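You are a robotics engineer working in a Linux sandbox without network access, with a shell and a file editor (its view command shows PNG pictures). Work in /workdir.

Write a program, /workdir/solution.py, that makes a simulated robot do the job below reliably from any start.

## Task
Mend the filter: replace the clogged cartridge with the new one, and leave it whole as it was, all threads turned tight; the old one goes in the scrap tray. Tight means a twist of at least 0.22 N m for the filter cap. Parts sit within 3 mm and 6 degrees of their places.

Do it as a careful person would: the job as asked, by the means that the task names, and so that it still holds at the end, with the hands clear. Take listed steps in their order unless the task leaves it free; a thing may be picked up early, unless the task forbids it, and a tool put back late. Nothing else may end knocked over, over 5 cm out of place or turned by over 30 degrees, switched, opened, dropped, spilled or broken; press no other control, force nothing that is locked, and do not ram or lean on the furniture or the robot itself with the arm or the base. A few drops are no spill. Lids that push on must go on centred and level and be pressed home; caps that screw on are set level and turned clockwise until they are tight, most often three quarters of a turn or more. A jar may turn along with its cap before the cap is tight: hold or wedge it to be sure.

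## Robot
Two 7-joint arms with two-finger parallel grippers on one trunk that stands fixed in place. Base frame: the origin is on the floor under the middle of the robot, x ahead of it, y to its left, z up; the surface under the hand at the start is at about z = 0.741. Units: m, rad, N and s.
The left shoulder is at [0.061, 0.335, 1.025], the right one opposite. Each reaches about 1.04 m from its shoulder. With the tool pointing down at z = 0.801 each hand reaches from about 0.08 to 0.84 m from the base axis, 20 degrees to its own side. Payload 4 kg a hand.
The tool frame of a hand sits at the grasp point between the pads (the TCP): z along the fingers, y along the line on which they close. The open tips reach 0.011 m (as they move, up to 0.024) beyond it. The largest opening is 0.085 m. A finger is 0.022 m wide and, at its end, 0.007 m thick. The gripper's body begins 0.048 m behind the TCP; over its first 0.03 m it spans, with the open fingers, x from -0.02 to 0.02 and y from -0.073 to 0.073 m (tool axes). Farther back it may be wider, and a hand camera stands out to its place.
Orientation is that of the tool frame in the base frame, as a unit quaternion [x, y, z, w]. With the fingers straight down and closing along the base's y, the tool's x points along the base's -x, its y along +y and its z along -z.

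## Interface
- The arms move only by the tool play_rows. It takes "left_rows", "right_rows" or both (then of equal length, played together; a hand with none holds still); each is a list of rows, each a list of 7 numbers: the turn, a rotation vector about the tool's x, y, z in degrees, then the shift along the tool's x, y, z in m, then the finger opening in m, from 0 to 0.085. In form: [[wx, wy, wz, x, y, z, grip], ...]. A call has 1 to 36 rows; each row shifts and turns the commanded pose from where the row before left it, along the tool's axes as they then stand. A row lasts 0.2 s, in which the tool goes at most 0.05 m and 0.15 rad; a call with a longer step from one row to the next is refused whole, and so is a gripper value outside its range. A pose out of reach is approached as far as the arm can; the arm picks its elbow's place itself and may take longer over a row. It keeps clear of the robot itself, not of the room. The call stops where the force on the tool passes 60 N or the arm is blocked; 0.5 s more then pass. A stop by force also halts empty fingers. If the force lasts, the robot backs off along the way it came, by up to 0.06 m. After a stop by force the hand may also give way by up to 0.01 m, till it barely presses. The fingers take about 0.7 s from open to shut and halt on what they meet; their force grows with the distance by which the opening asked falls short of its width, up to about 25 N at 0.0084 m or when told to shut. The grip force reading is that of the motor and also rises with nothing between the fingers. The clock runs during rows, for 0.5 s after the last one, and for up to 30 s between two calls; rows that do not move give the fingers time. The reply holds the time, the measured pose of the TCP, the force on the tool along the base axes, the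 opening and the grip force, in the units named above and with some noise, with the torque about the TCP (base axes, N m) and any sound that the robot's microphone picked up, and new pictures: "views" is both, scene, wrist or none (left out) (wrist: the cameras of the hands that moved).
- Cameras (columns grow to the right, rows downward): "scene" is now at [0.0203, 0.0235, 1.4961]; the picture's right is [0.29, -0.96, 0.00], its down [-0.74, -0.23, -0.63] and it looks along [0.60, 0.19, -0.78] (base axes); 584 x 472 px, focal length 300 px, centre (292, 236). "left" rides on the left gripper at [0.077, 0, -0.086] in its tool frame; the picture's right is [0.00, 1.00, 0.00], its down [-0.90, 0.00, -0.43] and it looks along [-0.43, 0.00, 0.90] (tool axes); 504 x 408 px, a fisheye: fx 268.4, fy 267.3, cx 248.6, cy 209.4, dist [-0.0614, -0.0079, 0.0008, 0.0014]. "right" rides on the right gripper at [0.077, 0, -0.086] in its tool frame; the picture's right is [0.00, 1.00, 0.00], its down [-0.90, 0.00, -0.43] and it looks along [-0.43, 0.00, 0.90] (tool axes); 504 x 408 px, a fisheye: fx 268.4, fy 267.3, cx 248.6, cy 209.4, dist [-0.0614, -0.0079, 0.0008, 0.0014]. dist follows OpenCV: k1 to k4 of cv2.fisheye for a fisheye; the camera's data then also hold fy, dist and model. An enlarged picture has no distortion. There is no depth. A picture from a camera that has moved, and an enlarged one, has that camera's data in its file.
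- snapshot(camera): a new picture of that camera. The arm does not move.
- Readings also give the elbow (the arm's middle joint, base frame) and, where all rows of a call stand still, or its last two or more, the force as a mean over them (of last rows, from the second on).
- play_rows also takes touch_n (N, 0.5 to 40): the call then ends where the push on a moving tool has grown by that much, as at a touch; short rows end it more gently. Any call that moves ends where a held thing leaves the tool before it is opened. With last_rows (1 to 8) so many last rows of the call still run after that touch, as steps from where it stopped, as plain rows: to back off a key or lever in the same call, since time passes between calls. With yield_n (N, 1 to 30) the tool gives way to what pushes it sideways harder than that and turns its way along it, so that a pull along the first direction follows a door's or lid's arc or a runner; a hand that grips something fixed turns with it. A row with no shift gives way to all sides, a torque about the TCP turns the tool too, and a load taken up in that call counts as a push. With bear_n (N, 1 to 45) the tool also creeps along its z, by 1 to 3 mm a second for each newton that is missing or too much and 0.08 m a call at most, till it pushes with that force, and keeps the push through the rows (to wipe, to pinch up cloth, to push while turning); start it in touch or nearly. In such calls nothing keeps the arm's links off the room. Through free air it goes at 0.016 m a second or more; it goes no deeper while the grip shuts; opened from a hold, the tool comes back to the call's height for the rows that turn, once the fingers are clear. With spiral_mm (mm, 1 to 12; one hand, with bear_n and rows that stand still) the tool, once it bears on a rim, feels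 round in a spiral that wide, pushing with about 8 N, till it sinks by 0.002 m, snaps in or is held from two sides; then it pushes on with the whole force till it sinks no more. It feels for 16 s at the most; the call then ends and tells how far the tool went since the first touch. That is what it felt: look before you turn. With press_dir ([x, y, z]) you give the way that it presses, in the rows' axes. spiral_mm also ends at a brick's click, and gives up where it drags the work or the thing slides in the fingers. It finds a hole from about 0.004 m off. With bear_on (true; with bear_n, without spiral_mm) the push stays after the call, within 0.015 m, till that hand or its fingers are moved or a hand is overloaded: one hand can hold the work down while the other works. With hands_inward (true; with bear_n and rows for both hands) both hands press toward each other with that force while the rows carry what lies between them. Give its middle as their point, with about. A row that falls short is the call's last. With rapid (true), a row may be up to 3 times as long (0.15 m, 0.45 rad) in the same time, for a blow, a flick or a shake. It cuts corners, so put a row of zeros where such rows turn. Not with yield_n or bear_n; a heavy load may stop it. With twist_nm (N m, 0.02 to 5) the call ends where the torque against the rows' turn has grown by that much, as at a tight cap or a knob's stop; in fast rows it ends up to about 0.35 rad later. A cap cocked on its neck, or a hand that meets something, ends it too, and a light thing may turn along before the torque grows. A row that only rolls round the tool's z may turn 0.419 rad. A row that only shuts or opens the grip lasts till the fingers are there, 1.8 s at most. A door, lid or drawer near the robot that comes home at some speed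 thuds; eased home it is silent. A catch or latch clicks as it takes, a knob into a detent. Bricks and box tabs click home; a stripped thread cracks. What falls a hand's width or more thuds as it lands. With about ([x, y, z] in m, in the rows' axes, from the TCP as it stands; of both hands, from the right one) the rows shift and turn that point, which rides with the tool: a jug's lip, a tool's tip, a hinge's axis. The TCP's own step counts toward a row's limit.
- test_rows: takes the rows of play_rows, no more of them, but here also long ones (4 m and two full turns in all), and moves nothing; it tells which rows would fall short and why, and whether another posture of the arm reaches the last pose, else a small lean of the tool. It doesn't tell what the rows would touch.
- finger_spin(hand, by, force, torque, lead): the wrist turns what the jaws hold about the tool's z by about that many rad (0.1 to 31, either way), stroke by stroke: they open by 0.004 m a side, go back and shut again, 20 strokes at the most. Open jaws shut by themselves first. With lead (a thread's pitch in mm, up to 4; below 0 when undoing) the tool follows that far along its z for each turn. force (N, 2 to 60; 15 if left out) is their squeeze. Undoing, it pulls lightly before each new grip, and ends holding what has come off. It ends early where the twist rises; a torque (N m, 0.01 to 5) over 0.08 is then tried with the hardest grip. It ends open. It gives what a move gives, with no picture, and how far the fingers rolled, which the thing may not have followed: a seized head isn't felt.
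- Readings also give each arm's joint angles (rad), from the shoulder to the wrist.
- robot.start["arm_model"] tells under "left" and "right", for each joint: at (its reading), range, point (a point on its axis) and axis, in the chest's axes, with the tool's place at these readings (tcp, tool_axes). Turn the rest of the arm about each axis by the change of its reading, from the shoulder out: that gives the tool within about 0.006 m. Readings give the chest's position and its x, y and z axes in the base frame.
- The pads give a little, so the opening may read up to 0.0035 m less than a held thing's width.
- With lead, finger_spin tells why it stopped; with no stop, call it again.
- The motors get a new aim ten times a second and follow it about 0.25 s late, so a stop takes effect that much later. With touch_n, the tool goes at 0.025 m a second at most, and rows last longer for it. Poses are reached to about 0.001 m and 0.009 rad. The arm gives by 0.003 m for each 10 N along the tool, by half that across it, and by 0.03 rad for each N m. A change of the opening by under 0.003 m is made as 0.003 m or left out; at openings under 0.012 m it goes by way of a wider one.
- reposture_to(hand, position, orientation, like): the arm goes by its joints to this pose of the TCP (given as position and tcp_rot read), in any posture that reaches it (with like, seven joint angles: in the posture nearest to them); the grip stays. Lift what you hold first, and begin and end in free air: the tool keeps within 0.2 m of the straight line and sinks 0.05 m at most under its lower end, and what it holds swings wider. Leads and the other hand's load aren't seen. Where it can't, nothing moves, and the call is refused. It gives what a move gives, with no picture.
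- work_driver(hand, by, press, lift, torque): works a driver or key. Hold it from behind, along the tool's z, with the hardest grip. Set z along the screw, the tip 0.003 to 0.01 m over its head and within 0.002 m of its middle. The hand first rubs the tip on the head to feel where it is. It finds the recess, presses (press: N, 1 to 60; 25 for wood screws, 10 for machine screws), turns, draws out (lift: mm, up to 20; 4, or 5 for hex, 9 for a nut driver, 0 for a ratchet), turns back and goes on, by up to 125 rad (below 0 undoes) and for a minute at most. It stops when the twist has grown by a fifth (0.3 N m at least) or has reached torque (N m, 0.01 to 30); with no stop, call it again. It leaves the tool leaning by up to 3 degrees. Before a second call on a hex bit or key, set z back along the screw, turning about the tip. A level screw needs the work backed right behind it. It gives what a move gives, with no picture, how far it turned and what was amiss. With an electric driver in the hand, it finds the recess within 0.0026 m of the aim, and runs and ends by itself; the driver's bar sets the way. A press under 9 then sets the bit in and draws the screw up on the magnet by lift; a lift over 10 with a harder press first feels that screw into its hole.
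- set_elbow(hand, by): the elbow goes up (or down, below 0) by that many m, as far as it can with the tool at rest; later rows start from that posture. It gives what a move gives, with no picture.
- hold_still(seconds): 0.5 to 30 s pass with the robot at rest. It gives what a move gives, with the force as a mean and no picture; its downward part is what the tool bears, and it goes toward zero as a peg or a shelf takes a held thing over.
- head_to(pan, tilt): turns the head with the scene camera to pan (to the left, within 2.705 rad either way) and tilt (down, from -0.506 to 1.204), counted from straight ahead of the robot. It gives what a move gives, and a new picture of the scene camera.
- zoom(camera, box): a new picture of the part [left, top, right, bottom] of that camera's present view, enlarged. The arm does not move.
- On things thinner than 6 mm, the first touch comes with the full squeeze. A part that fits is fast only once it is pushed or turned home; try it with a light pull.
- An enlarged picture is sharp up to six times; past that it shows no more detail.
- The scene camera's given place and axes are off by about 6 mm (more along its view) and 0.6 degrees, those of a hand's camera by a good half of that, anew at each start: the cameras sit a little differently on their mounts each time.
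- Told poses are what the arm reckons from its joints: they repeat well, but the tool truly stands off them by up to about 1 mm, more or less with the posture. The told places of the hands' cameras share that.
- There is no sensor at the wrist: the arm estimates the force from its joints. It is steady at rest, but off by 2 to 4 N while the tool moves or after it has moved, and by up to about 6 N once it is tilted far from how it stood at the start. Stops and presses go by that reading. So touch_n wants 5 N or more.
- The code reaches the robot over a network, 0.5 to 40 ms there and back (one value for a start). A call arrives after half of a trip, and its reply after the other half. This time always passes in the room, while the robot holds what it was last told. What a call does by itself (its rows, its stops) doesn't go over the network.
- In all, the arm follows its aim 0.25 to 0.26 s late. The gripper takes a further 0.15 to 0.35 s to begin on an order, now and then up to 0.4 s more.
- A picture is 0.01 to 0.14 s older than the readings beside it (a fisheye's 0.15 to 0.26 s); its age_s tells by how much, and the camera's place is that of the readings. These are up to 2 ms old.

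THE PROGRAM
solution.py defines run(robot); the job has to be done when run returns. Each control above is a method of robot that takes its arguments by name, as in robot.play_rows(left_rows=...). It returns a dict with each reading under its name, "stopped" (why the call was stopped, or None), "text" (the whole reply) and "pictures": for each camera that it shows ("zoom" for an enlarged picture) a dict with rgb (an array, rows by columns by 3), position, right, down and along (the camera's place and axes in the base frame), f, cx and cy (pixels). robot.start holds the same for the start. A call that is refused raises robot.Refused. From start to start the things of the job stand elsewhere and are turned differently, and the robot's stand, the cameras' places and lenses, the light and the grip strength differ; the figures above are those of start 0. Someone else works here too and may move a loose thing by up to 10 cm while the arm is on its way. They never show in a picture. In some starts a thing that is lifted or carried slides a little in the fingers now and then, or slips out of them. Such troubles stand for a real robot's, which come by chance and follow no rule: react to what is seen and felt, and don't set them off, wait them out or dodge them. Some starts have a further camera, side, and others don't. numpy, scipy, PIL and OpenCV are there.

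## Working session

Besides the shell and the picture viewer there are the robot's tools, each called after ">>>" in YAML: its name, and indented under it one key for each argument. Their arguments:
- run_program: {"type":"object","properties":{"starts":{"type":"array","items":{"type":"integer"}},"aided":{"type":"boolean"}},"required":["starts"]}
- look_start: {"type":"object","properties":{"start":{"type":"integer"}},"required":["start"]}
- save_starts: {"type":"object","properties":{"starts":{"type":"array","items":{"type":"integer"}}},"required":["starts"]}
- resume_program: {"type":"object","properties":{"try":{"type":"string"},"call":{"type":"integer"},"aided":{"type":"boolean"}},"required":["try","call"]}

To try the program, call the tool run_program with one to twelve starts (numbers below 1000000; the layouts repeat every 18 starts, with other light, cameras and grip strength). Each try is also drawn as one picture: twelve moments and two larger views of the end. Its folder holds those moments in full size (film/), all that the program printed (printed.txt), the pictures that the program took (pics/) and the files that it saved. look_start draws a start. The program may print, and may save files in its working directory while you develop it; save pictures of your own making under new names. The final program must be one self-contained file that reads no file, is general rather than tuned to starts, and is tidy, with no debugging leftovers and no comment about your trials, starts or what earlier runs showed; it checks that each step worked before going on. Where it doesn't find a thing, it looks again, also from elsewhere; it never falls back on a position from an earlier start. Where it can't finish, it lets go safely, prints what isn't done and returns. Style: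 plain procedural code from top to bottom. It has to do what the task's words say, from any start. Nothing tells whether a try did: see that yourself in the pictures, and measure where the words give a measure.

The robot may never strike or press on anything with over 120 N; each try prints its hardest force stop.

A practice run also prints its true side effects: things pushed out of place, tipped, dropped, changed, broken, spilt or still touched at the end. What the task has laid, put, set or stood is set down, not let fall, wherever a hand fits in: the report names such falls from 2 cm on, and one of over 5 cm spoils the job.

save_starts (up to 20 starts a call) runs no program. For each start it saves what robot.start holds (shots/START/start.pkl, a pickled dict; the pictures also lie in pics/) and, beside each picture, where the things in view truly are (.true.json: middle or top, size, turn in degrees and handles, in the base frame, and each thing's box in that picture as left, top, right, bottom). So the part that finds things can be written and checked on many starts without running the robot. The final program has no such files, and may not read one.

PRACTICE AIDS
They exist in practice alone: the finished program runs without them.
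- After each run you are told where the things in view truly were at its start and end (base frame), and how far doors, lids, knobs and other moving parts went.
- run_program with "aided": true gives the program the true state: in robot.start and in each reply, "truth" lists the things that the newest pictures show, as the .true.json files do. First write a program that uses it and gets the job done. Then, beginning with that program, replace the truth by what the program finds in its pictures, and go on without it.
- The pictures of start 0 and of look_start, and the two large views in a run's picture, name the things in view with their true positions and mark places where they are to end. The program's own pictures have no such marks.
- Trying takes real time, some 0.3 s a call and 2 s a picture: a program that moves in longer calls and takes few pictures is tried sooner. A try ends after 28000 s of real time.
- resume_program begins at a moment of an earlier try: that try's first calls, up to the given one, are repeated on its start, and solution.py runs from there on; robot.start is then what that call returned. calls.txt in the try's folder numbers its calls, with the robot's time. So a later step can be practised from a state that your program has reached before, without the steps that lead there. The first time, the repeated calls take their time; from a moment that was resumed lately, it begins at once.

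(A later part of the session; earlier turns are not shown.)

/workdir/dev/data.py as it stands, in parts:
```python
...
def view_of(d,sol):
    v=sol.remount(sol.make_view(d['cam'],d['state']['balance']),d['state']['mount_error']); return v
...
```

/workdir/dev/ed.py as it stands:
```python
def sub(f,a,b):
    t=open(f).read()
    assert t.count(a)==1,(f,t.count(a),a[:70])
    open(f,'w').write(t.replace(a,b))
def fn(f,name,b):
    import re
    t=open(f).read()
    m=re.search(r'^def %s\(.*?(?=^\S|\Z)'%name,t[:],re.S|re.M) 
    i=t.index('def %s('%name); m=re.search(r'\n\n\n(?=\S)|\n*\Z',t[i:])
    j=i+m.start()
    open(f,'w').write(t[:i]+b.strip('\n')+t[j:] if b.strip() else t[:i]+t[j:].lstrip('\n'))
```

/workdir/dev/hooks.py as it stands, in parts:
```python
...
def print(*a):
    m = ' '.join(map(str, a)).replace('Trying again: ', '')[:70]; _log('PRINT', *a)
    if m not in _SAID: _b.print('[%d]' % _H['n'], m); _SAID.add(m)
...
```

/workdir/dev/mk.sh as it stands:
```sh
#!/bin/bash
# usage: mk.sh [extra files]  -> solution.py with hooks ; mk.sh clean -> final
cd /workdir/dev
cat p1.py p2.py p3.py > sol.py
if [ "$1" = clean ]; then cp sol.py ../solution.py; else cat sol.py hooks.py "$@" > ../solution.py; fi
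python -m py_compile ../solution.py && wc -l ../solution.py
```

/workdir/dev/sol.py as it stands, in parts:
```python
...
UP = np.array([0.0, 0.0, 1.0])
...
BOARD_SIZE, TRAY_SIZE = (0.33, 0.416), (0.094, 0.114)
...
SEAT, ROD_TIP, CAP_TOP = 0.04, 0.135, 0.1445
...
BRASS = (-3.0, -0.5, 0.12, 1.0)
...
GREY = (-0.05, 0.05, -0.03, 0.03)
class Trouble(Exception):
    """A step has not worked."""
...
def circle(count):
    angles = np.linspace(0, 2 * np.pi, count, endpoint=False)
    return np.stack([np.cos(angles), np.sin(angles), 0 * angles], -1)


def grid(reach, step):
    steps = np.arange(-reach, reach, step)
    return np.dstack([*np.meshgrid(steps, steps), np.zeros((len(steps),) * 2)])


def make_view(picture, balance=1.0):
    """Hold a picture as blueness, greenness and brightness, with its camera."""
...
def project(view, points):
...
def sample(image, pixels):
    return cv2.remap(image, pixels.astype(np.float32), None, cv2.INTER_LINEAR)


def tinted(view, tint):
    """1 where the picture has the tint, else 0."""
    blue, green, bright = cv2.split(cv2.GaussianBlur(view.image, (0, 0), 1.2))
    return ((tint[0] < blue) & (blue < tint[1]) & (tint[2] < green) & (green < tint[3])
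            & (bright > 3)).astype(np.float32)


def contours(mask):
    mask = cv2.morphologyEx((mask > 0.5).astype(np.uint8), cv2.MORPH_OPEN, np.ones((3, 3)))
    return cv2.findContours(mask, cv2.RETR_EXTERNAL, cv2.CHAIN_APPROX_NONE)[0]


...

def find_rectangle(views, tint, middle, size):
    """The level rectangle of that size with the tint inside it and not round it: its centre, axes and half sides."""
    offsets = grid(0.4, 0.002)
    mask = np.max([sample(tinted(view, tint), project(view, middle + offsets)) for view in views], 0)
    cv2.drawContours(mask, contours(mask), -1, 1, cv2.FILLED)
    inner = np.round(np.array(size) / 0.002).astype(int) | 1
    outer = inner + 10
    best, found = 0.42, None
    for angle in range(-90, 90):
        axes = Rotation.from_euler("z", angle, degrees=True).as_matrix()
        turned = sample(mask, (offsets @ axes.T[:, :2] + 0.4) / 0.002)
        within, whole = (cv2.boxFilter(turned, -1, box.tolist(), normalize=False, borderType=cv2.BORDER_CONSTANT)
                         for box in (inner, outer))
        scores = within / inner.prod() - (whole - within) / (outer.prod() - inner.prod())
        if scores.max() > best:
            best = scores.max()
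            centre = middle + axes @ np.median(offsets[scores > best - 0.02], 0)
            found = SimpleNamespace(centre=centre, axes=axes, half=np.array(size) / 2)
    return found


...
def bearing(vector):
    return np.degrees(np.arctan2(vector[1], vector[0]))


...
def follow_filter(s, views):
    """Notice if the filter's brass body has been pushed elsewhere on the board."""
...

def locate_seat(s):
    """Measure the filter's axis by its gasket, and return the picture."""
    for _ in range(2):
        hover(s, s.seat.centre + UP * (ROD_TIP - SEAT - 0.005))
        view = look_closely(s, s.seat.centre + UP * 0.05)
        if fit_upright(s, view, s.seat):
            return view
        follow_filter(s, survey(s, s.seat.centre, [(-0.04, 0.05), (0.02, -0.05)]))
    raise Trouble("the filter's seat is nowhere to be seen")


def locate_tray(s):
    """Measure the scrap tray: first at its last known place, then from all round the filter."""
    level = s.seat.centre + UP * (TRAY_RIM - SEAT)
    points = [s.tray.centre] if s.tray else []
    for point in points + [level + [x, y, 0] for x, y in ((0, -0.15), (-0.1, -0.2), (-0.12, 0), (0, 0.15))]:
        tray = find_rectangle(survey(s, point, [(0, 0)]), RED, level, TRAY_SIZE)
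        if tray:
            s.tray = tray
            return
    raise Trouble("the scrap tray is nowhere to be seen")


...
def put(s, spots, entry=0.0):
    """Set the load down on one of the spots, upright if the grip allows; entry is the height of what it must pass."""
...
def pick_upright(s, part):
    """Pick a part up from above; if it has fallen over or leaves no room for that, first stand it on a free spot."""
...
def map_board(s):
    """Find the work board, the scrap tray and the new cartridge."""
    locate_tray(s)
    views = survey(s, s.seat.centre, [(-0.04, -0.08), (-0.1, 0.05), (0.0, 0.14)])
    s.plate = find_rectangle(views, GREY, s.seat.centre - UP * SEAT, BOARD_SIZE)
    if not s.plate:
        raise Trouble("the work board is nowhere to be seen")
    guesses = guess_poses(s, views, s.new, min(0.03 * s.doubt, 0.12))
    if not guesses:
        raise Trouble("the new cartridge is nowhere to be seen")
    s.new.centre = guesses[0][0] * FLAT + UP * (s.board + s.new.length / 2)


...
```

View /tmp/m.png

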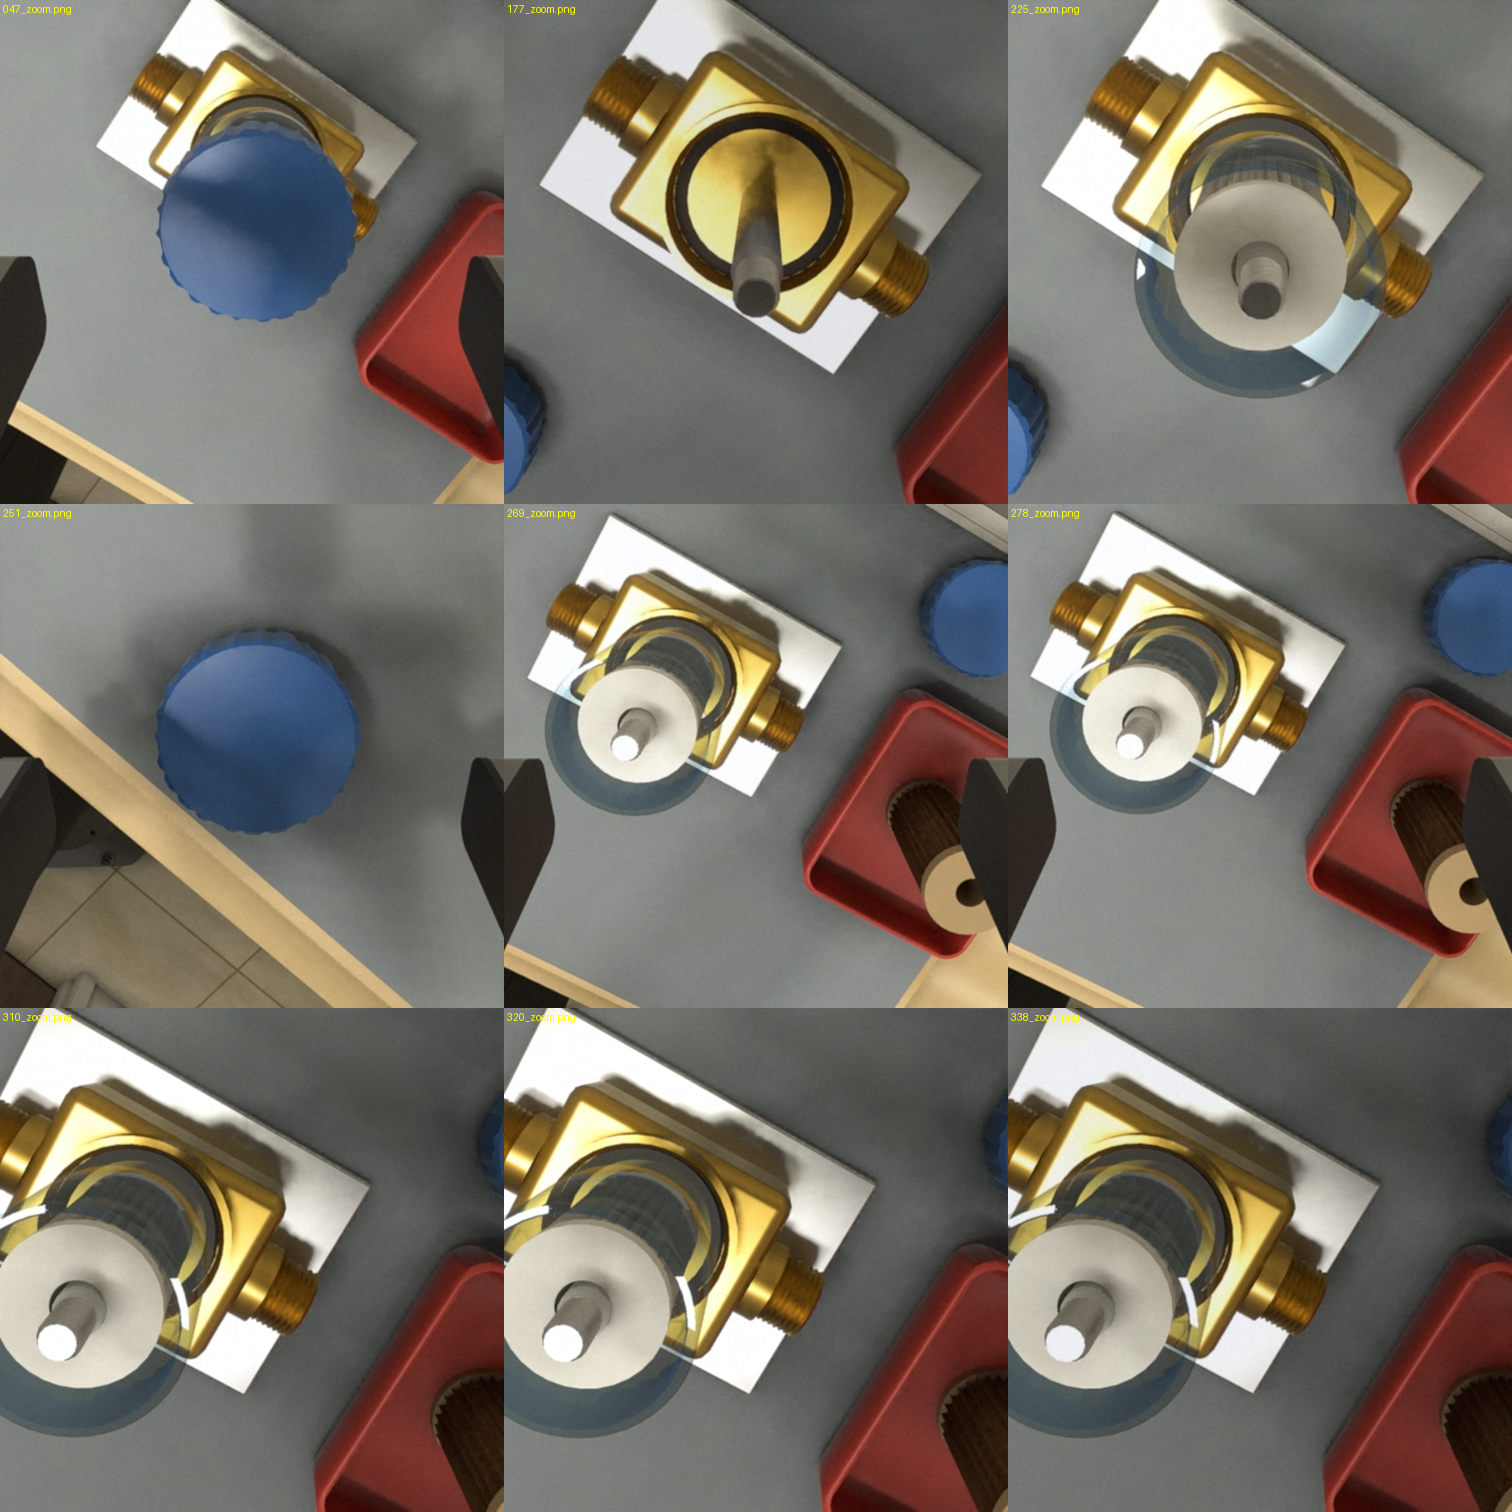

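```bash
cd /workdir/dev; cat data.py | head -40; cat > t23.py <<'E'
import json,sys
from PIL import Image
from sol import *
d='/workdir/runs/029_start2020/pics/'
def load(n):
    p=json.load(open(d+n+'.json')); p['rgb']=np.array(Image.open(d+n+'.png').convert('RGB')); return p
top=np.array([0.557,-0.153,0.896])
view=make_view(load('009_right'))
ground = top - UP * CAP_TOP + np.array([circle(90) * radius for radius in (0.1, 0.12, 0.14)])
colours = sample(cv2.blur(view.rgb + np.float32(1), (5, 5)), project(view, ground)) + 1e-3
bal = np.median(colours.mean(2, keepdims=True) / colours, (0, 1)); print(bal)
views=[make_view(load(n+'_right'),bal) for n in ('233','235','237')]
axes=Rotation.from_euler('z',-15,degrees=True).as_matrix()
g=np.array([0.615,-0.168,0.752])+grid(0.15,0.002)@axes.T
ms=[sample(tinted(v,BRASS),project(v,g+UP*0.03)) for v in views]
share=cv2.blur(np.max(ms,0),(31,61),borderType=cv2.BORDER_CONSTANT); print(share.max(),g.reshape(-1,3)[share.argmax()])
top_=np.hstack([v.rgb for v in views]); mid=np.hstack([np.where(tinted(v,BRASS)[...,None]>0,np.uint8([255,0,255]),v.rgb) for v in views])
Image.fromarray(np.vstack([top_,mid])).save('/tmp/m.png')
E
python t23.py
```

```text
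import pickle,glob,cv2,numpy as np
def load(pat):
    out=[]
    for f in sorted(glob.glob(f'/workdir/runs/{pat}/data.pkl')):
        for d in pickle.load(open(f,'rb')):
            d['run']=f.split('/')[-2]; d['cam']['rgb']=cv2.imdecode(d['cam']['rgb'],1)
            d['T']={t['name']:t for t in (d['truth'] or []) if 'centre' in t}; out.append(d)
    return out
def sheet(ims,cols,name='/workdir/pics/a.png',w=None,labels=None):
    w=w or min(1800//cols,max(i.shape[1] for i in ims))
    ims=[cv2.resize(i if i.ndim==3 else np.dstack([i]*3),(w,i.shape[0]*w//i.shape[1]),interpolation=cv2.INTER_AREA) for i in ims]
    h=max(i.shape[0] for i in ims); W=np.zeros((h*((len(ims)+cols-1)//cols),w*cols,3),np.uint8)
    for k,i in enumerate(ims):
        i=np.ascontiguousarray(i)
        if labels: cv2.putText(i,str(labels[k]),(2,12),0,0.42,(255,255,0),1,cv2.LINE_AA)
        W[k//cols*h:k//cols*h+i.shape[0],k%cols*w:k%cols*w+w]=i
    cv2.imwrite(name,W[...,::-1])
def view_of(d,sol):
    v=sol.remount(sol.make_view(d['cam'],d['state']['balance']),d['state']['mount_error']); return v
def draw(sol,v,part,c,a,col=(0,255,0),im=None):
    im=v.rgb.copy() if im is None else im
    for pts,seen in sol.outline(part,np.array(c,float)[None],np.array(a,float)[None],v.eye,48):
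        uv=sol.project(v,pts)[0]; seen=np.broadcast_to(seen,(1,len(uv)-1))[0]
        for p,ok in zip((uv[1:]+uv[:-1])/2,seen):
            if ok and np.abs(p).max()<5000: cv2.circle(im,tuple(np.round(p).astype(int)),1,col,-1)
    return im
[1.0040696 0.9829075 1.0150878]
0.5724159 [ 0.55563024 -0.15002137  0.752     ]
```

View /tmp/m.png

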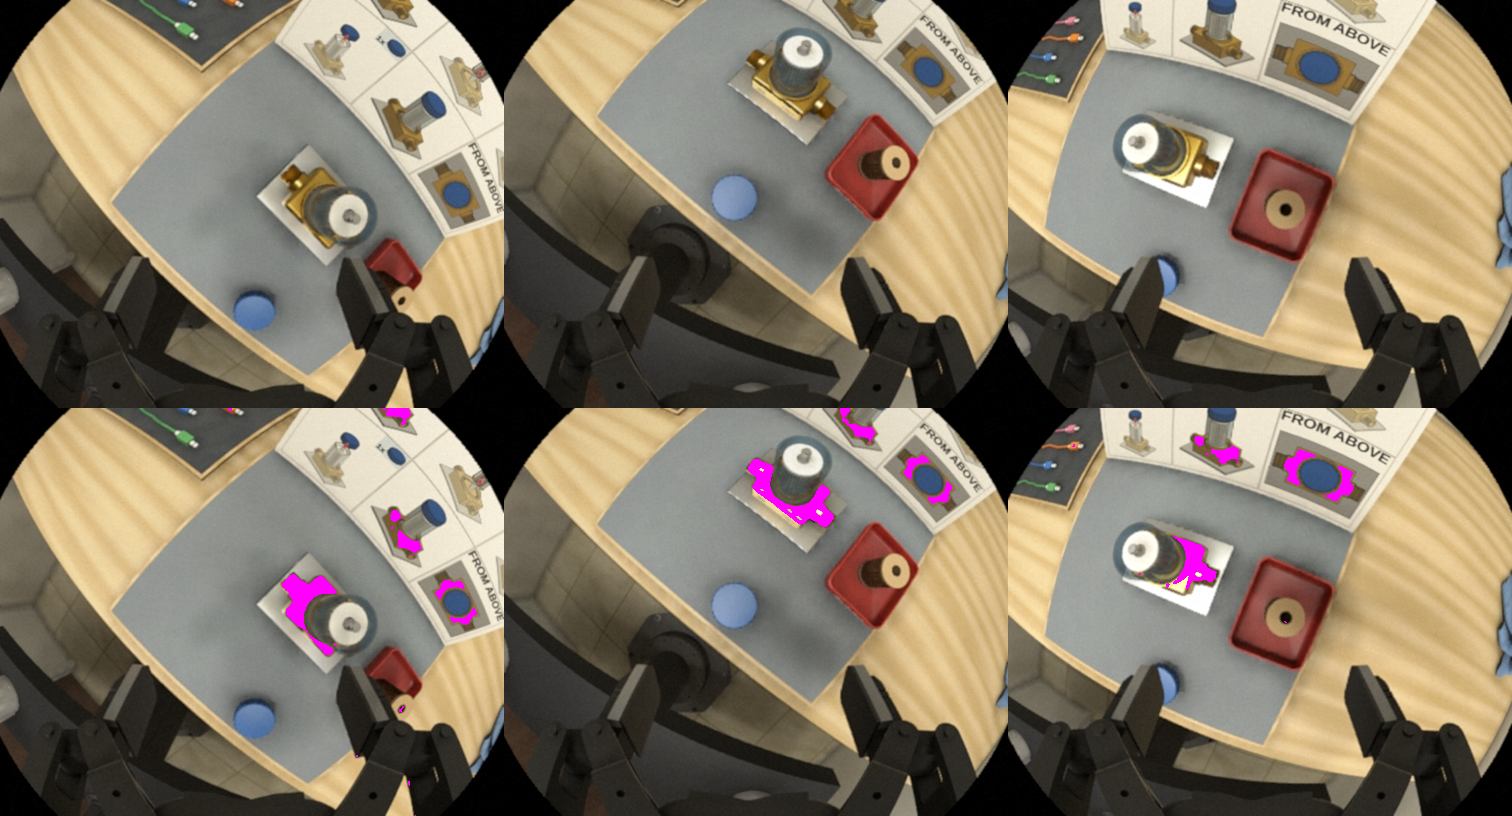

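```bash
cd /workdir/dev; cat >> t23.py <<'E'
vs=[make_view(load(n+'_right'),bal) for n in ('038','040','043')]
mid_=top-UP*CAP_TOP
pl=find_rectangle(vs,GREY,mid_,BOARD_SIZE); print(pl.centre,bearing(pl.axes[:,0]))
g=pl.centre+grid(0.15,0.002)@pl.axes.T
share=cv2.blur(np.max([sample(tinted(v,BRASS),project(v,g+UP*0.03)) for v in views],0),(31,61),borderType=cv2.BORDER_CONSTANT); print(share.max(),g.reshape(-1,3)[share.argmax()])
row=np.hstack([np.where(tinted(v,GREY)[...,None]>0,np.uint8([255,0,255]),v.rgb) for v in vs])
off=grid(0.4,0.002); mask=np.max([sample(tinted(v,GREY),project(v,mid_+off)) for v in vs],0); cv2.drawContours(mask, contours(mask), -1, 1, cv2.FILLED)
m=np.zeros((408,400,3),np.uint8); m[:400]=mask[...,None]*255
Image.fromarray(np.hstack([row,m])).save('/tmp/m.png')
E
python t23.py
```

```text
[1.0040696 0.9829075 1.0150878]
0.5724159 [ 0.55563024 -0.15002137  0.752     ]
[ 0.55165771 -0.09566362  0.7515    ] 75.0
0.33510914 [ 0.57383186 -0.19063892  0.7515    ]
```

View /tmp/m.png

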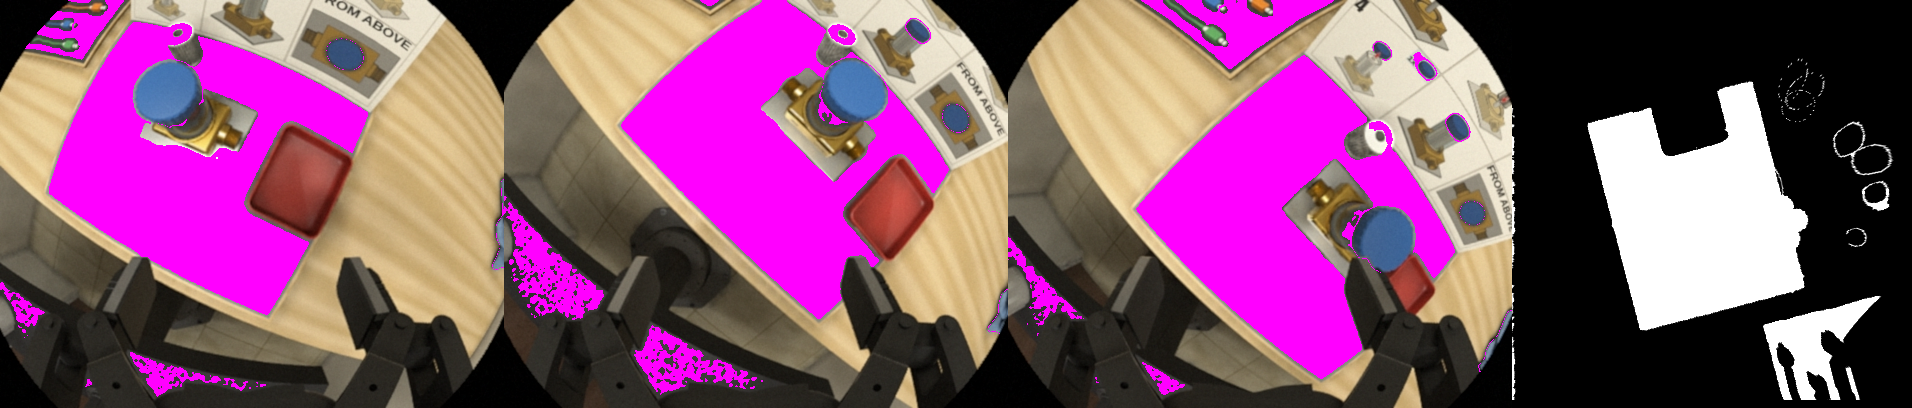

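```bash
cd /workdir/dev; cp sol.py sol_old.py; cat > e28.py <<'E'
from ed import sub
sub('p2.py','''def find_rectangle(views, tint, middle, size):
    """The level rectangle of that size with the tint inside it and not round it: its centre, axes and half sides."""''',
'''def find_rectangle(views, tint, middle, size, turn):
    """The level rectangle of that size, turned by no more than turn, with the tint inside it and not round it."""''')
sub('p2.py','for angle in range(-90, 90):','for angle in range(-turn, turn):')
sub('p2.py','RED, level, TRAY_SIZE)','RED, level, TRAY_SIZE, 90)')
sub('p3.py','UP * SEAT, BOARD_SIZE)','UP * SEAT, BOARD_SIZE, 45)')
sub('p3.py','"""Find the work board, the scrap tray and the new cartridge."""','"""Find the scrap tray, the work board, whose long side faces the robot, and the new cartridge."""')
sub('p3.py','''        locate_seat(s)
    pick_upright(s, part)
    put(s, [s.seat.centre + UP * part.foot], ROD_TIP''','''        locate_seat(s)
    measured = s.seat.centre
    pick_upright(s, part)
    if not np.allclose(s.seat.centre, measured):
        raise Trouble("the filter has been moved")
    put(s, [s.seat.centre + UP * part.foot], ROD_TIP''')
E
python e28.py && ./mk.sh && cat > t24.py <<'E'
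import glob,sys
from multiprocessing import Pool
import data, sol, sol_old
from sol import *
cv2.setNumThreads(1)
def job(r):
    try: D=data.load(r.split('/')[-1])
    except Exception as e: return None
    T={}
    for d in D: T={**d['T'],**T}
    if 'filter body' not in T: return None
    b=T['filter body']; yaw=b['yaw']+90
    H=[d for d in D if d['kind'] in('left','right')]
    M=[d for d in H if d['tag']=='map_board'][-3:]
    if len(M)<3: return None
    st=M[0]['state']; vs=[data.view_of(d,sol) for d in M]; mid=st['seat'].centre-UP*SEAT
    o=sol_old.find_rectangle(vs,GREY,mid,BOARD_SIZE); n=find_rectangle(vs,GREY,mid,BOARD_SIZE,45)
    ax=Rotation.from_euler('z',yaw,degrees=True).as_matrix()
    errs=[]
    run=[]
    for i,d in enumerate(D):
        if d['kind'] in('left','right') and d['tag'].split('/')[-1].startswith('locate') and not (i+1<len(D) and D[i+1]['kind']=='zoom'): run.append(d)
        else: run=[]
        if len(run)==3 and 'filter body' in run[1]['T']:
            s=SimpleNamespace(plate=n,seat=SimpleNamespace(centre=np.zeros(3)))
            follow_filter(s,[data.view_of(x,sol) for x in run]); errs.append(round(1000*np.linalg.norm((s.seat.centre-run[1]['T']['filter body']['centre'])[:2]))); run=[]
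    return r.split('/')[-1],round(bearing(o.axes[:,0])-yaw),round(bearing(n.axes[:,0])-yaw),np.round((n.centre-b['centre'])@ax*1000)[:2],errs
R=[x for x in Pool(4).map(job,sorted(glob.glob('/workdir/runs/01[5-9]*')+glob.glob('/workdir/runs/02*'))) if x]
print(len(R),'old flips',[x[0] for x in R if abs(x[1])>10])
print('new yaw err',min(x[2] for x in R),max(x[2] for x in R),'centre',np.min([x[3] for x in R],0),np.max([x[3] for x in R],0))
print('follow err',sorted(sum((x[4] for x in R),[])))
E
nproc; time python t24.py
```

```text
1191 ../solution.py
2
96 old flips ['015_start5', '022_start130', '027_start2002', '028_start2002']
new yaw err -1 1 centre [-34.  -1.] [-29.   6.]
follow err [0, 0, 0, 0, 0, 0, 0, 0, 0, 0, 0, 1, 1, 1, 1, 1, 1, 1, 1, 1, 1, 1, 1, 1, 1, 1, 1, 1, 1, 1, 2, 2, 2, 2, 2, 2, 2, 2, 2, 2, 2, 2, 2, 2, 2, 2, 2, 2, 2, 2, 2, 2, 2, 2, 2, 2, 2, 2, 2, 2, 2, 2, 2, 2, 2, 2, 2, 2, 2, 2, 2, 2, 2, 2, 2, 2, 2, 2, 2, 2, 2, 2, 2, 2, 2, 2, 2, 2, 2, 2, 2, 2, 2, 2, 2, 2, 2, 2, 2, 2, 2, 2, 3, 3, 3, 3, 3, 3, 3, 3, 3, 3, 3, 3, 3, 3, 3, 3, 3, 3, 3, 3, 3, 3, 3, 3, 3, 3, 3, 3, 3, 3, 3, 3, 3, 3, 3, 3, 3, 3, 3, 3, 3, 3, 3, 3, 3, 3, 3, 3, 3, 3, 3, 3, 3, 3, 3, 3, 3, 3, 3, 3, 3, 3, 3, 3, 3, 3, 3, 3, 3, 3, 3, 3, 3, 3, 3, 3, 3, 3, 3, 3, 3, 3, 4, 4, 4, 4, 4, 4, 4, 4, 4, 4, 4, 4, 4, 4, 4, 4, 4, 4, 4, 4, 4, 4, 4, 4, 4, 4, 4, 4, 4, 4, 4, 4, 4, 4, 4, 4, 4, 4, 4, 4, 4, 4, 4, 4, 4, 4, 4, 4, 4, 4, 4, 4, 4, 4, 4, 4, 4, 4, 4, 4, 4, 5, 5, 5, 5, 5, 5, 5, 5, 5, 5, 5, 5, 5, 5, 5, 5, 5, 5, 5, 5, 6, 6, 6, 6, 6, 6, 6, 6, 6, 6, 6, 7, 7, 7, 8, 14]
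real	0m49.827s
user	1m33.710s
sys	0m4.678s
```

```bash
cd /workdir/dev; ./mk.sh clean; awk 'length>120' ../solution.py | wc -l; md5sum ../solution.py; cp ../solution.py final_v3.py
```

```text
1120 ../solution.py
0
96cef951ac958061061a44412fbb5014  ../solution.py
```

>>> run_program:
  starts: [2020,2024,2025,2026,2027,2028,2029,2030,2031,2032,2038,2039]

```text
start 2020: the program ran to its end; ended at 498 s after 278 calls; force stops 0; side effects: none; picture: runs/030_start2020/film.png
truly, at the start (base frame, m): new cartridge middle [0.66, -0.117, 0.79], turned 79.0 degrees; filter bowl middle [0.557, -0.153, 0.834], turned -105.0 degrees; filter cap middle [0.557, -0.153, 0.883], turned -105.0 degrees; clogged cartridge middle [0.557, -0.153, 0.83], turned -105.0 degrees; scrap tray top [0.508, -0.303, 0.756], turned -105.0 degrees; scrap tray middle [0.508, -0.303, 0.767], turned -105.0 degrees; green coupling middle [0.694, 0.14, 0.76], turned -139.0 degrees; filter body middle [0.557, -0.153, 0.819], turned -105.0 degrees; filter work board middle [0.615, -0.168, 0.747], turned -105.0 degrees; filter leaflet middle [0.778, -0.21, 0.884], turned -105.0 degrees; blue coupling middle [0.755, 0.186, 0.76], turned -107.0 degrees; orange coupling middle [0.785, 0.116, 0.76], turned -135.0 degrees
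truly, at the end (base frame, m): new cartridge middle [0.557, -0.152, 0.83], turned 78.0 degrees; filter bowl middle [0.556, -0.153, 0.834], turned -105.0 degrees; filter cap middle [0.557, -0.153, 0.883], turned 155.0 degrees; clogged cartridge middle [0.508, -0.302, 0.794], turned -121.0 degrees; scrap tray top [0.508, -0.303, 0.756], turned -105.0 degrees; scrap tray middle [0.508, -0.303, 0.767], turned -105.0 degrees; filter body middle [0.557, -0.153, 0.819], turned -105.0 degrees; filter work board middle [0.615, -0.168, 0.747], turned -105.0 degrees; filter leaflet middle [0.778, -0.21, 0.884], turned -105.0 degrees
The filter is mended.

start 2024: the program ran to its end; ended at 506 s after 276 calls; force stops 0; side effects: none; picture: runs/030_start2024/film.png
truly, at the start (base frame, m): new cartridge middle [0.479, 0.139, 0.783], turned -103.0 degrees; filter bowl middle [0.434, -0.049, 0.827], turned -88.0 degrees; filter cap middle [0.434, -0.049, 0.877], turned -88.0 degrees; clogged cartridge middle [0.434, -0.049, 0.823], turned -88.0 degrees; scrap tray top [0.431, -0.207, 0.749], turned -88.0 degrees; scrap tray middle [0.431, -0.207, 0.76], turned -88.0 degrees; filter body middle [0.434, -0.049, 0.812], turned -88.0 degrees; filter leaflet middle [0.663, -0.039, 0.877], turned -88.0 degrees; green coupling middle [0.48, 0.271, 0.753], turned -122.0 degrees; filter work board middle [0.494, -0.046, 0.74], turned -88.0 degrees; orange coupling middle [0.574, 0.275, 0.753], turned -118.0 degrees; blue coupling middle [0.525, 0.333, 0.753], turned -90.0 degrees
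truly, at the end (base frame, m): new cartridge middle [0.435, -0.049, 0.823], turned -116.0 degrees; filter bowl middle [0.434, -0.049, 0.827], turned -87.0 degrees; filter cap middle [0.434, -0.049, 0.877], turned 171.0 degrees; clogged cartridge middle [0.432, -0.207, 0.787], turned -107.0 degrees; scrap tray top [0.431, -0.207, 0.749], turned -88.0 degrees; scrap tray middle [0.431, -0.207, 0.76], turned -88.0 degrees; filter body middle [0.434, -0.049, 0.812], turned -88.0 degrees; filter leaflet middle [0.663, -0.039, 0.877], turned -88.0 degrees; green tube middle [0.472, 0.483, 0.748]; filter work board middle [0.494, -0.046, 0.74], turned -88.0 degrees; blue coupling middle [0.525, 0.333, 0.753], turned -90.0 degrees; orange tube middle [0.566, 0.487, 0.748]; green coupling middle [0.463, 0.696, 0.753], turned -86.0 degrees; green coupling middle [0.48, 0.271, 0.753], turned -122.0 degrees
The filter is mended.

start 2025: the program ran to its end; ended at 536 s after 297 calls; force stops 0; side effects: none; picture: runs/030_start2025/film.png
truly, at the start (base frame, m): new cartridge middle [0.726, 0.171, 0.791], turned 66.0 degrees; filter bowl middle [0.64, 0.019, 0.835], turned -95.0 degrees; filter cap middle [0.64, 0.019, 0.885], turned -95.0 degrees; clogged cartridge middle [0.64, 0.019, 0.831], turned -95.0 degrees; scrap tray top [0.616, -0.138, 0.757], turned -95.0 degrees; scrap tray middle [0.616, -0.138, 0.768], turned -95.0 degrees; filter body middle [0.64, 0.019, 0.821], turned -95.0 degrees; filter work board middle [0.7, 0.014, 0.749], turned -95.0 degrees
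truly, at the end (base frame, m): new cartridge middle [0.64, 0.018, 0.831], turned 50.0 degrees; filter bowl middle [0.64, 0.019, 0.835], turned -84.0 degrees; filter cap middle [0.64, 0.019, 0.885], turned 162.0 degrees; clogged cartridge middle [0.618, -0.138, 0.795], turned -107.0 degrees; scrap tray top [0.616, -0.138, 0.757], turned -95.0 degrees; filter body middle [0.64, 0.019, 0.821], turned -95.0 degrees; scrap tray middle [0.616, -0.138, 0.768], turned -95.0 degrees
The filter is mended.

start 2026: the program ran to its end; ended at 503 s after 277 calls; force stops 0; side effects: none; picture: runs/030_start2026/film.png
truly, at the start (base frame, m): new cartridge middle [0.511, 0.247, 0.783], turned -76.0 degrees; filter bowl middle [0.469, 0.068, 0.827], turned -86.0 degrees; filter cap middle [0.469, 0.068, 0.877], turned -86.0 degrees; clogged cartridge middle [0.469, 0.068, 0.823], turned -86.0 degrees; scrap tray top [0.471, -0.09, 0.749], turned -86.0 degrees; scrap tray middle [0.471, -0.09, 0.76], turned -86.0 degrees; filter body middle [0.469, 0.068, 0.812], turned -86.0 degrees; filter work board middle [0.529, 0.073, 0.74], turned -86.0 degrees; green coupling middle [0.504, 0.389, 0.753], turned -120.0 degrees; filter leaflet middle [0.697, 0.085, 0.878], turned -86.0 degrees; orange coupling middle [0.598, 0.396, 0.753], turned -116.0 degrees; blue coupling middle [0.547, 0.453, 0.753], turned -88.0 degrees
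truly, at the end (base frame, m): new cartridge middle [0.468, 0.069, 0.823], turned -99.0 degrees; filter bowl middle [0.468, 0.07, 0.827], turned -87.0 degrees; filter cap middle [0.468, 0.069, 0.877], turned 172.0 degrees; clogged cartridge middle [0.473, -0.09, 0.787], turned -98.0 degrees; scrap tray top [0.47, -0.09, 0.749], turned -86.0 degrees; filter body middle [0.468, 0.069, 0.812], turned -86.0 degrees; scrap tray middle [0.47, -0.09, 0.76], turned -86.0 degrees; filter work board middle [0.528, 0.073, 0.74], turned -86.0 degrees; filter leaflet middle [0.697, 0.085, 0.878], turned -86.0 degrees
The filter is mended.

start 2027: the program ran to its end; ended at 525 s after 298 calls; force stops 0; side effects: none; picture: runs/030_start2027/film.png
truly, at the start (base frame, m): new cartridge middle [0.401, 0.164, 0.779], turned 159.0 degrees; filter bowl middle [0.496, 0.0, 0.823], turned -91.0 degrees; filter cap middle [0.496, 0.0, 0.873], turned -91.0 degrees; clogged cartridge middle [0.496, 0.0, 0.819], turned -91.0 degrees; scrap tray top [0.482, -0.158, 0.745], turned -91.0 degrees; green coupling middle [0.563, 0.316, 0.749], turned -126.0 degrees; blue coupling middle [0.611, 0.375, 0.749], turned -94.0 degrees; orange coupling middle [0.657, 0.313, 0.749], turned -122.0 degrees; scrap tray middle [0.482, -0.158, 0.756], turned -91.0 degrees; filter body middle [0.496, 0.0, 0.809], turned -91.0 degrees; pink coupling middle [0.705, 0.372, 0.749], turned -94.0 degrees; filter work board middle [0.556, -0.002, 0.737], turned -91.0 degrees; green tube middle [0.568, 0.528, 0.745]; filter leaflet middle [0.725, -0.006, 0.874], turned -91.0 degrees; orange tube middle [0.662, 0.526, 0.745]; inlet block middle [0.823, 0.347, 0.78], turned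 -91.0 degrees
truly, at the end (base frame, m): new cartridge middle [0.495, 0.0, 0.819], turned 148.0 degrees; filter bowl middle [0.496, 0.0, 0.823], turned -93.0 degrees; filter cap middle [0.495, 0.001, 0.873], turned 168.0 degrees; clogged cartridge middle [0.483, -0.158, 0.783], turned -100.0 degrees; scrap tray top [0.482, -0.158, 0.745], turned -91.0 degrees; filter body middle [0.495, 0.001, 0.809], turned -92.0 degrees; scrap tray middle [0.482, -0.158, 0.756], turned -91.0 degrees; filter work board middle [0.556, -0.001, 0.737], turned -91.0 degrees
The filter is mended.

start 2028: the program ran to its end; ended at 557 s after 314 calls; force stops 0; side effects: none; picture: runs/030_start2028/film.png
truly, at the start (base frame, m): new cartridge middle [0.507, 0.174, 0.785], turned -135.0 degrees; filter bowl middle [0.598, -0.008, 0.829], turned -84.0 degrees; filter cap middle [0.598, -0.008, 0.879], turned -84.0 degrees; clogged cartridge middle [0.598, -0.008, 0.825], turned -84.0 degrees; scrap tray top [0.606, -0.166, 0.751], turned -84.0 degrees; scrap tray middle [0.606, -0.166, 0.762], turned -84.0 degrees; filter body middle [0.598, -0.008, 0.815], turned -84.0 degrees; filter work board middle [0.658, -0.001, 0.743], turned -84.0 degrees; green coupling middle [0.622, 0.314, 0.755], turned -118.0 degrees
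truly, at the end (base frame, m): new cartridge middle [0.598, -0.008, 0.825], turned -148.0 degrees; filter bowl middle [0.598, -0.007, 0.829], turned -84.0 degrees; filter cap middle [0.598, -0.008, 0.879], turned -178.0 degrees; clogged cartridge middle [0.607, -0.166, 0.789], turned -93.0 degrees; scrap tray top [0.606, -0.166, 0.751], turned -84.0 degrees; filter body middle [0.598, -0.008, 0.815], turned -84.0 degrees; filter work board middle [0.658, -0.001, 0.743], turned -84.0 degrees
The filter is mended.

start 2029: the program ran to its end; ended at 520 s after 280 calls; force stops 0; side effects: none; picture: runs/030_start2029/film.png
truly, at the start (base frame, m): new cartridge middle [0.523, 0.125, 0.79], turned -112.0 degrees; filter bowl middle [0.642, -0.002, 0.834], turned -86.0 degrees; filter cap middle [0.642, -0.002, 0.883], turned -86.0 degrees; clogged cartridge middle [0.642, -0.002, 0.83], turned -86.0 degrees; scrap tray top [0.642, -0.16, 0.756], turned -86.0 degrees; scrap tray middle [0.642, -0.16, 0.767], turned -86.0 degrees
truly, at the end (base frame, m): new cartridge middle [0.642, -0.002, 0.83], turned -118.0 degrees; filter bowl middle [0.641, -0.003, 0.834], turned -87.0 degrees; filter cap middle [0.642, -0.002, 0.883], turned 174.0 degrees; clogged cartridge middle [0.645, -0.161, 0.794], turned -96.0 degrees; scrap tray top [0.642, -0.16, 0.756], turned -86.0 degrees; filter body middle [0.642, -0.002, 0.819], turned -86.0 degrees
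The filter is mended.

start 2030: the program ran to its end; ended at 536 s after 297 calls; force stops 0; side effects: none; picture: runs/030_start2030/film.png
truly, at the start (base frame, m): new cartridge middle [0.522, 0.35, 0.788], turned 80.0 degrees; filter bowl middle [0.495, 0.14, 0.832], turned -85.0 degrees; filter cap middle [0.495, 0.14, 0.882], turned -85.0 degrees; clogged cartridge middle [0.495, 0.14, 0.828], turned -85.0 degrees; scrap tray top [0.498, -0.019, 0.754], turned -85.0 degrees; green coupling middle [0.528, 0.461, 0.758], turned -120.0 degrees; filter body middle [0.495, 0.14, 0.817], turned -85.0 degrees; scrap tray middle [0.498, -0.019, 0.765], turned -85.0 degrees; orange coupling middle [0.622, 0.469, 0.758], turned -116.0 degrees; blue coupling middle [0.57, 0.525, 0.758], turned -88.0 degrees; filter work board middle [0.555, 0.145, 0.745], turned -85.0 degrees; filter leaflet middle [0.723, 0.158, 0.882], turned -85.0 degrees
truly, at the end (base frame, m): new cartridge middle [0.495, 0.141, 0.828], turned 58.0 degrees; filter bowl middle [0.495, 0.14, 0.832], turned -84.0 degrees; filter cap middle [0.495, 0.14, 0.882], turned 174.0 degrees; clogged cartridge middle [0.501, -0.019, 0.792], turned -104.0 degrees; scrap tray top [0.498, -0.019, 0.754], turned -85.0 degrees; filter body middle [0.495, 0.14, 0.817], turned -86.0 degrees; scrap tray middle [0.498, -0.019, 0.765], turned -85.0 degrees; filter work board middle [0.555, 0.145, 0.745], turned -85.0 degrees; filter leaflet middle [0.723, 0.158, 0.882], turned -85.0 degrees
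The filter is mended.

start 2031: the program ran to its end; ended at 533 s after 298 calls; force stops 0; side effects: none; picture: runs/030_start2031/film.png
truly, at the start (base frame, m): new cartridge middle [0.502, 0.203, 0.783], turned -15.0 degrees; filter bowl middle [0.553, 0.062, 0.827], turned -88.0 degrees; filter cap middle [0.553, 0.062, 0.877], turned -88.0 degrees; clogged cartridge middle [0.553, 0.062, 0.823], turned -88.0 degrees; scrap tray top [0.548, -0.096, 0.749], turned -88.0 degrees; scrap tray middle [0.548, -0.096, 0.76], turned -88.0 degrees; filter body middle [0.553, 0.062, 0.813], turned -88.0 degrees; green coupling middle [0.602, 0.381, 0.753], turned -123.0 degrees; filter work board middle [0.613, 0.064, 0.741], turned -88.0 degrees; blue coupling middle [0.647, 0.443, 0.753], turned -90.0 degrees; orange coupling middle [0.696, 0.384, 0.753], turned -118.0 degrees; filter leaflet middle [0.781, 0.069, 0.878], turned -88.0 degrees
truly, at the end (base frame, m): new cartridge middle [0.552, 0.061, 0.823], turned -28.0 degrees; filter bowl middle [0.551, 0.062, 0.827], turned -88.0 degrees; filter cap middle [0.552, 0.062, 0.877], turned 173.0 degrees; clogged cartridge middle [0.551, -0.097, 0.787], turned -100.0 degrees; scrap tray top [0.547, -0.096, 0.749], turned -88.0 degrees; filter body middle [0.552, 0.062, 0.813], turned -88.0 degrees; scrap tray middle [0.547, -0.096, 0.76], turned -88.0 degrees; filter work board middle [0.612, 0.064, 0.741], turned -88.0 degrees
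The filter is mended.

start 2032: the program ran to its end; ended at 514 s after 277 calls; force stops 0; side effects: none; picture: runs/030_start2032/film.png
truly, at the start (base frame, m): new cartridge middle [0.684, 0.175, 0.789], turned 72.0 degrees; filter bowl middle [0.654, -0.002, 0.833], turned -96.0 degrees; filter cap middle [0.654, -0.002, 0.882], turned -96.0 degrees; clogged cartridge middle [0.654, -0.002, 0.829], turned -96.0 degrees; scrap tray top [0.629, -0.158, 0.755], turned -96.0 degrees; scrap tray middle [0.629, -0.158, 0.766], turned -96.0 degrees; filter body middle [0.654, -0.002, 0.818], turned -96.0 degrees
truly, at the end (base frame, m): new cartridge middle [0.654, -0.001, 0.829], turned 55.0 degrees; filter bowl middle [0.654, 0.0, 0.833], turned -95.0 degrees; filter cap middle [0.654, -0.001, 0.882], turned 157.0 degrees; clogged cartridge middle [0.63, -0.159, 0.793], turned -108.0 degrees; scrap tray top [0.629, -0.158, 0.755], turned -96.0 degrees; filter body middle [0.654, -0.001, 0.818], turned -96.0 degrees
The filter is mended.

start 2038: the program ran to its end; ended at 606 s after 340 calls; force stops 0; side effects: none; picture: runs/030_start2038/film.png
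truly, at the start (base frame, m): new cartridge middle [0.66, -0.116, 0.786], turned 79.0 degrees; filter bowl middle [0.557, -0.153, 0.83], turned -105.0 degrees; filter cap middle [0.557, -0.153, 0.88], turned -105.0 degrees; clogged cartridge middle [0.557, -0.153, 0.826], turned -105.0 degrees; scrap tray top [0.508, -0.303, 0.752], turned -105.0 degrees; filter body middle [0.557, -0.153, 0.816], turned -105.0 degrees; green coupling middle [0.694, 0.14, 0.756], turned -139.0 degrees; scrap tray middle [0.508, -0.303, 0.763], turned -105.0 degrees; filter work board middle [0.615, -0.168, 0.744], turned -105.0 degrees; blue coupling middle [0.755, 0.186, 0.756], turned -107.0 degrees; orange coupling middle [0.785, 0.116, 0.756], turned -135.0 degrees
truly, at the end (base frame, m): new cartridge middle [0.556, -0.152, 0.826], turned 76.0 degrees; filter bowl middle [0.555, -0.153, 0.83], turned -107.0 degrees; filter cap middle [0.556, -0.153, 0.88], turned -33.0 degrees; clogged cartridge middle [0.509, -0.304, 0.79], turned -121.0 degrees; scrap tray top [0.508, -0.303, 0.752], turned -105.0 degrees; scrap tray middle [0.508, -0.303, 0.763], turned -105.0 degrees; filter body middle [0.556, -0.153, 0.816], turned -107.0 degrees; filter work board middle [0.615, -0.168, 0.744], turned -105.0 degrees; filter leaflet middle [0.778, -0.21, 0.881], turned -105.0 degrees
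Trying again: the cap slipped out of the fingers
The filter is mended.

start 2039: the program ran to its end; ended at 555 s after 327 calls; force stops 0; side effects: none; picture: runs/030_start2039/film.png
truly, at the start (base frame, m): new cartridge middle [0.51, 0.076, 0.782], turned -150.0 degrees; filter bowl middle [0.514, -0.112, 0.826], turned -96.0 degrees; filter cap middle [0.514, -0.112, 0.876], turned -96.0 degrees; clogged cartridge middle [0.514, -0.112, 0.822], turned -96.0 degrees; scrap tray top [0.487, -0.268, 0.748], turned -96.0 degrees; scrap tray middle [0.487, -0.268, 0.759], turned -96.0 degrees; green coupling middle [0.605, 0.197, 0.752], turned -131.0 degrees; filter body middle [0.514, -0.112, 0.812], turned -96.0 degrees; blue coupling middle [0.658, 0.252, 0.752], turned -98.0 degrees; orange coupling middle [0.699, 0.187, 0.752], turned -126.0 degrees; filter work board middle [0.573, -0.119, 0.74], turned -96.0 degrees; filter leaflet middle [0.741, -0.136, 0.877], turned -96.0 degrees
truly, at the end (base frame, m): new cartridge middle [0.514, -0.112, 0.822], turned -167.0 degrees; filter bowl middle [0.513, -0.113, 0.826], turned -97.0 degrees; filter cap middle [0.513, -0.113, 0.876], turned 161.0 degrees; clogged cartridge middle [0.49, -0.268, 0.786], turned -113.0 degrees; scrap tray top [0.487, -0.268, 0.748], turned -96.0 degrees; scrap tray middle [0.487, -0.268, 0.759], turned -96.0 degrees; filter body middle [0.513, -0.113, 0.812], turned -96.0 degrees; filter work board middle [0.573, -0.119, 0.74], turned -96.0 degrees; filter leaflet middle [0.741, -0.136, 0.877], turned -96.0 degrees
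The filter is mended.
```

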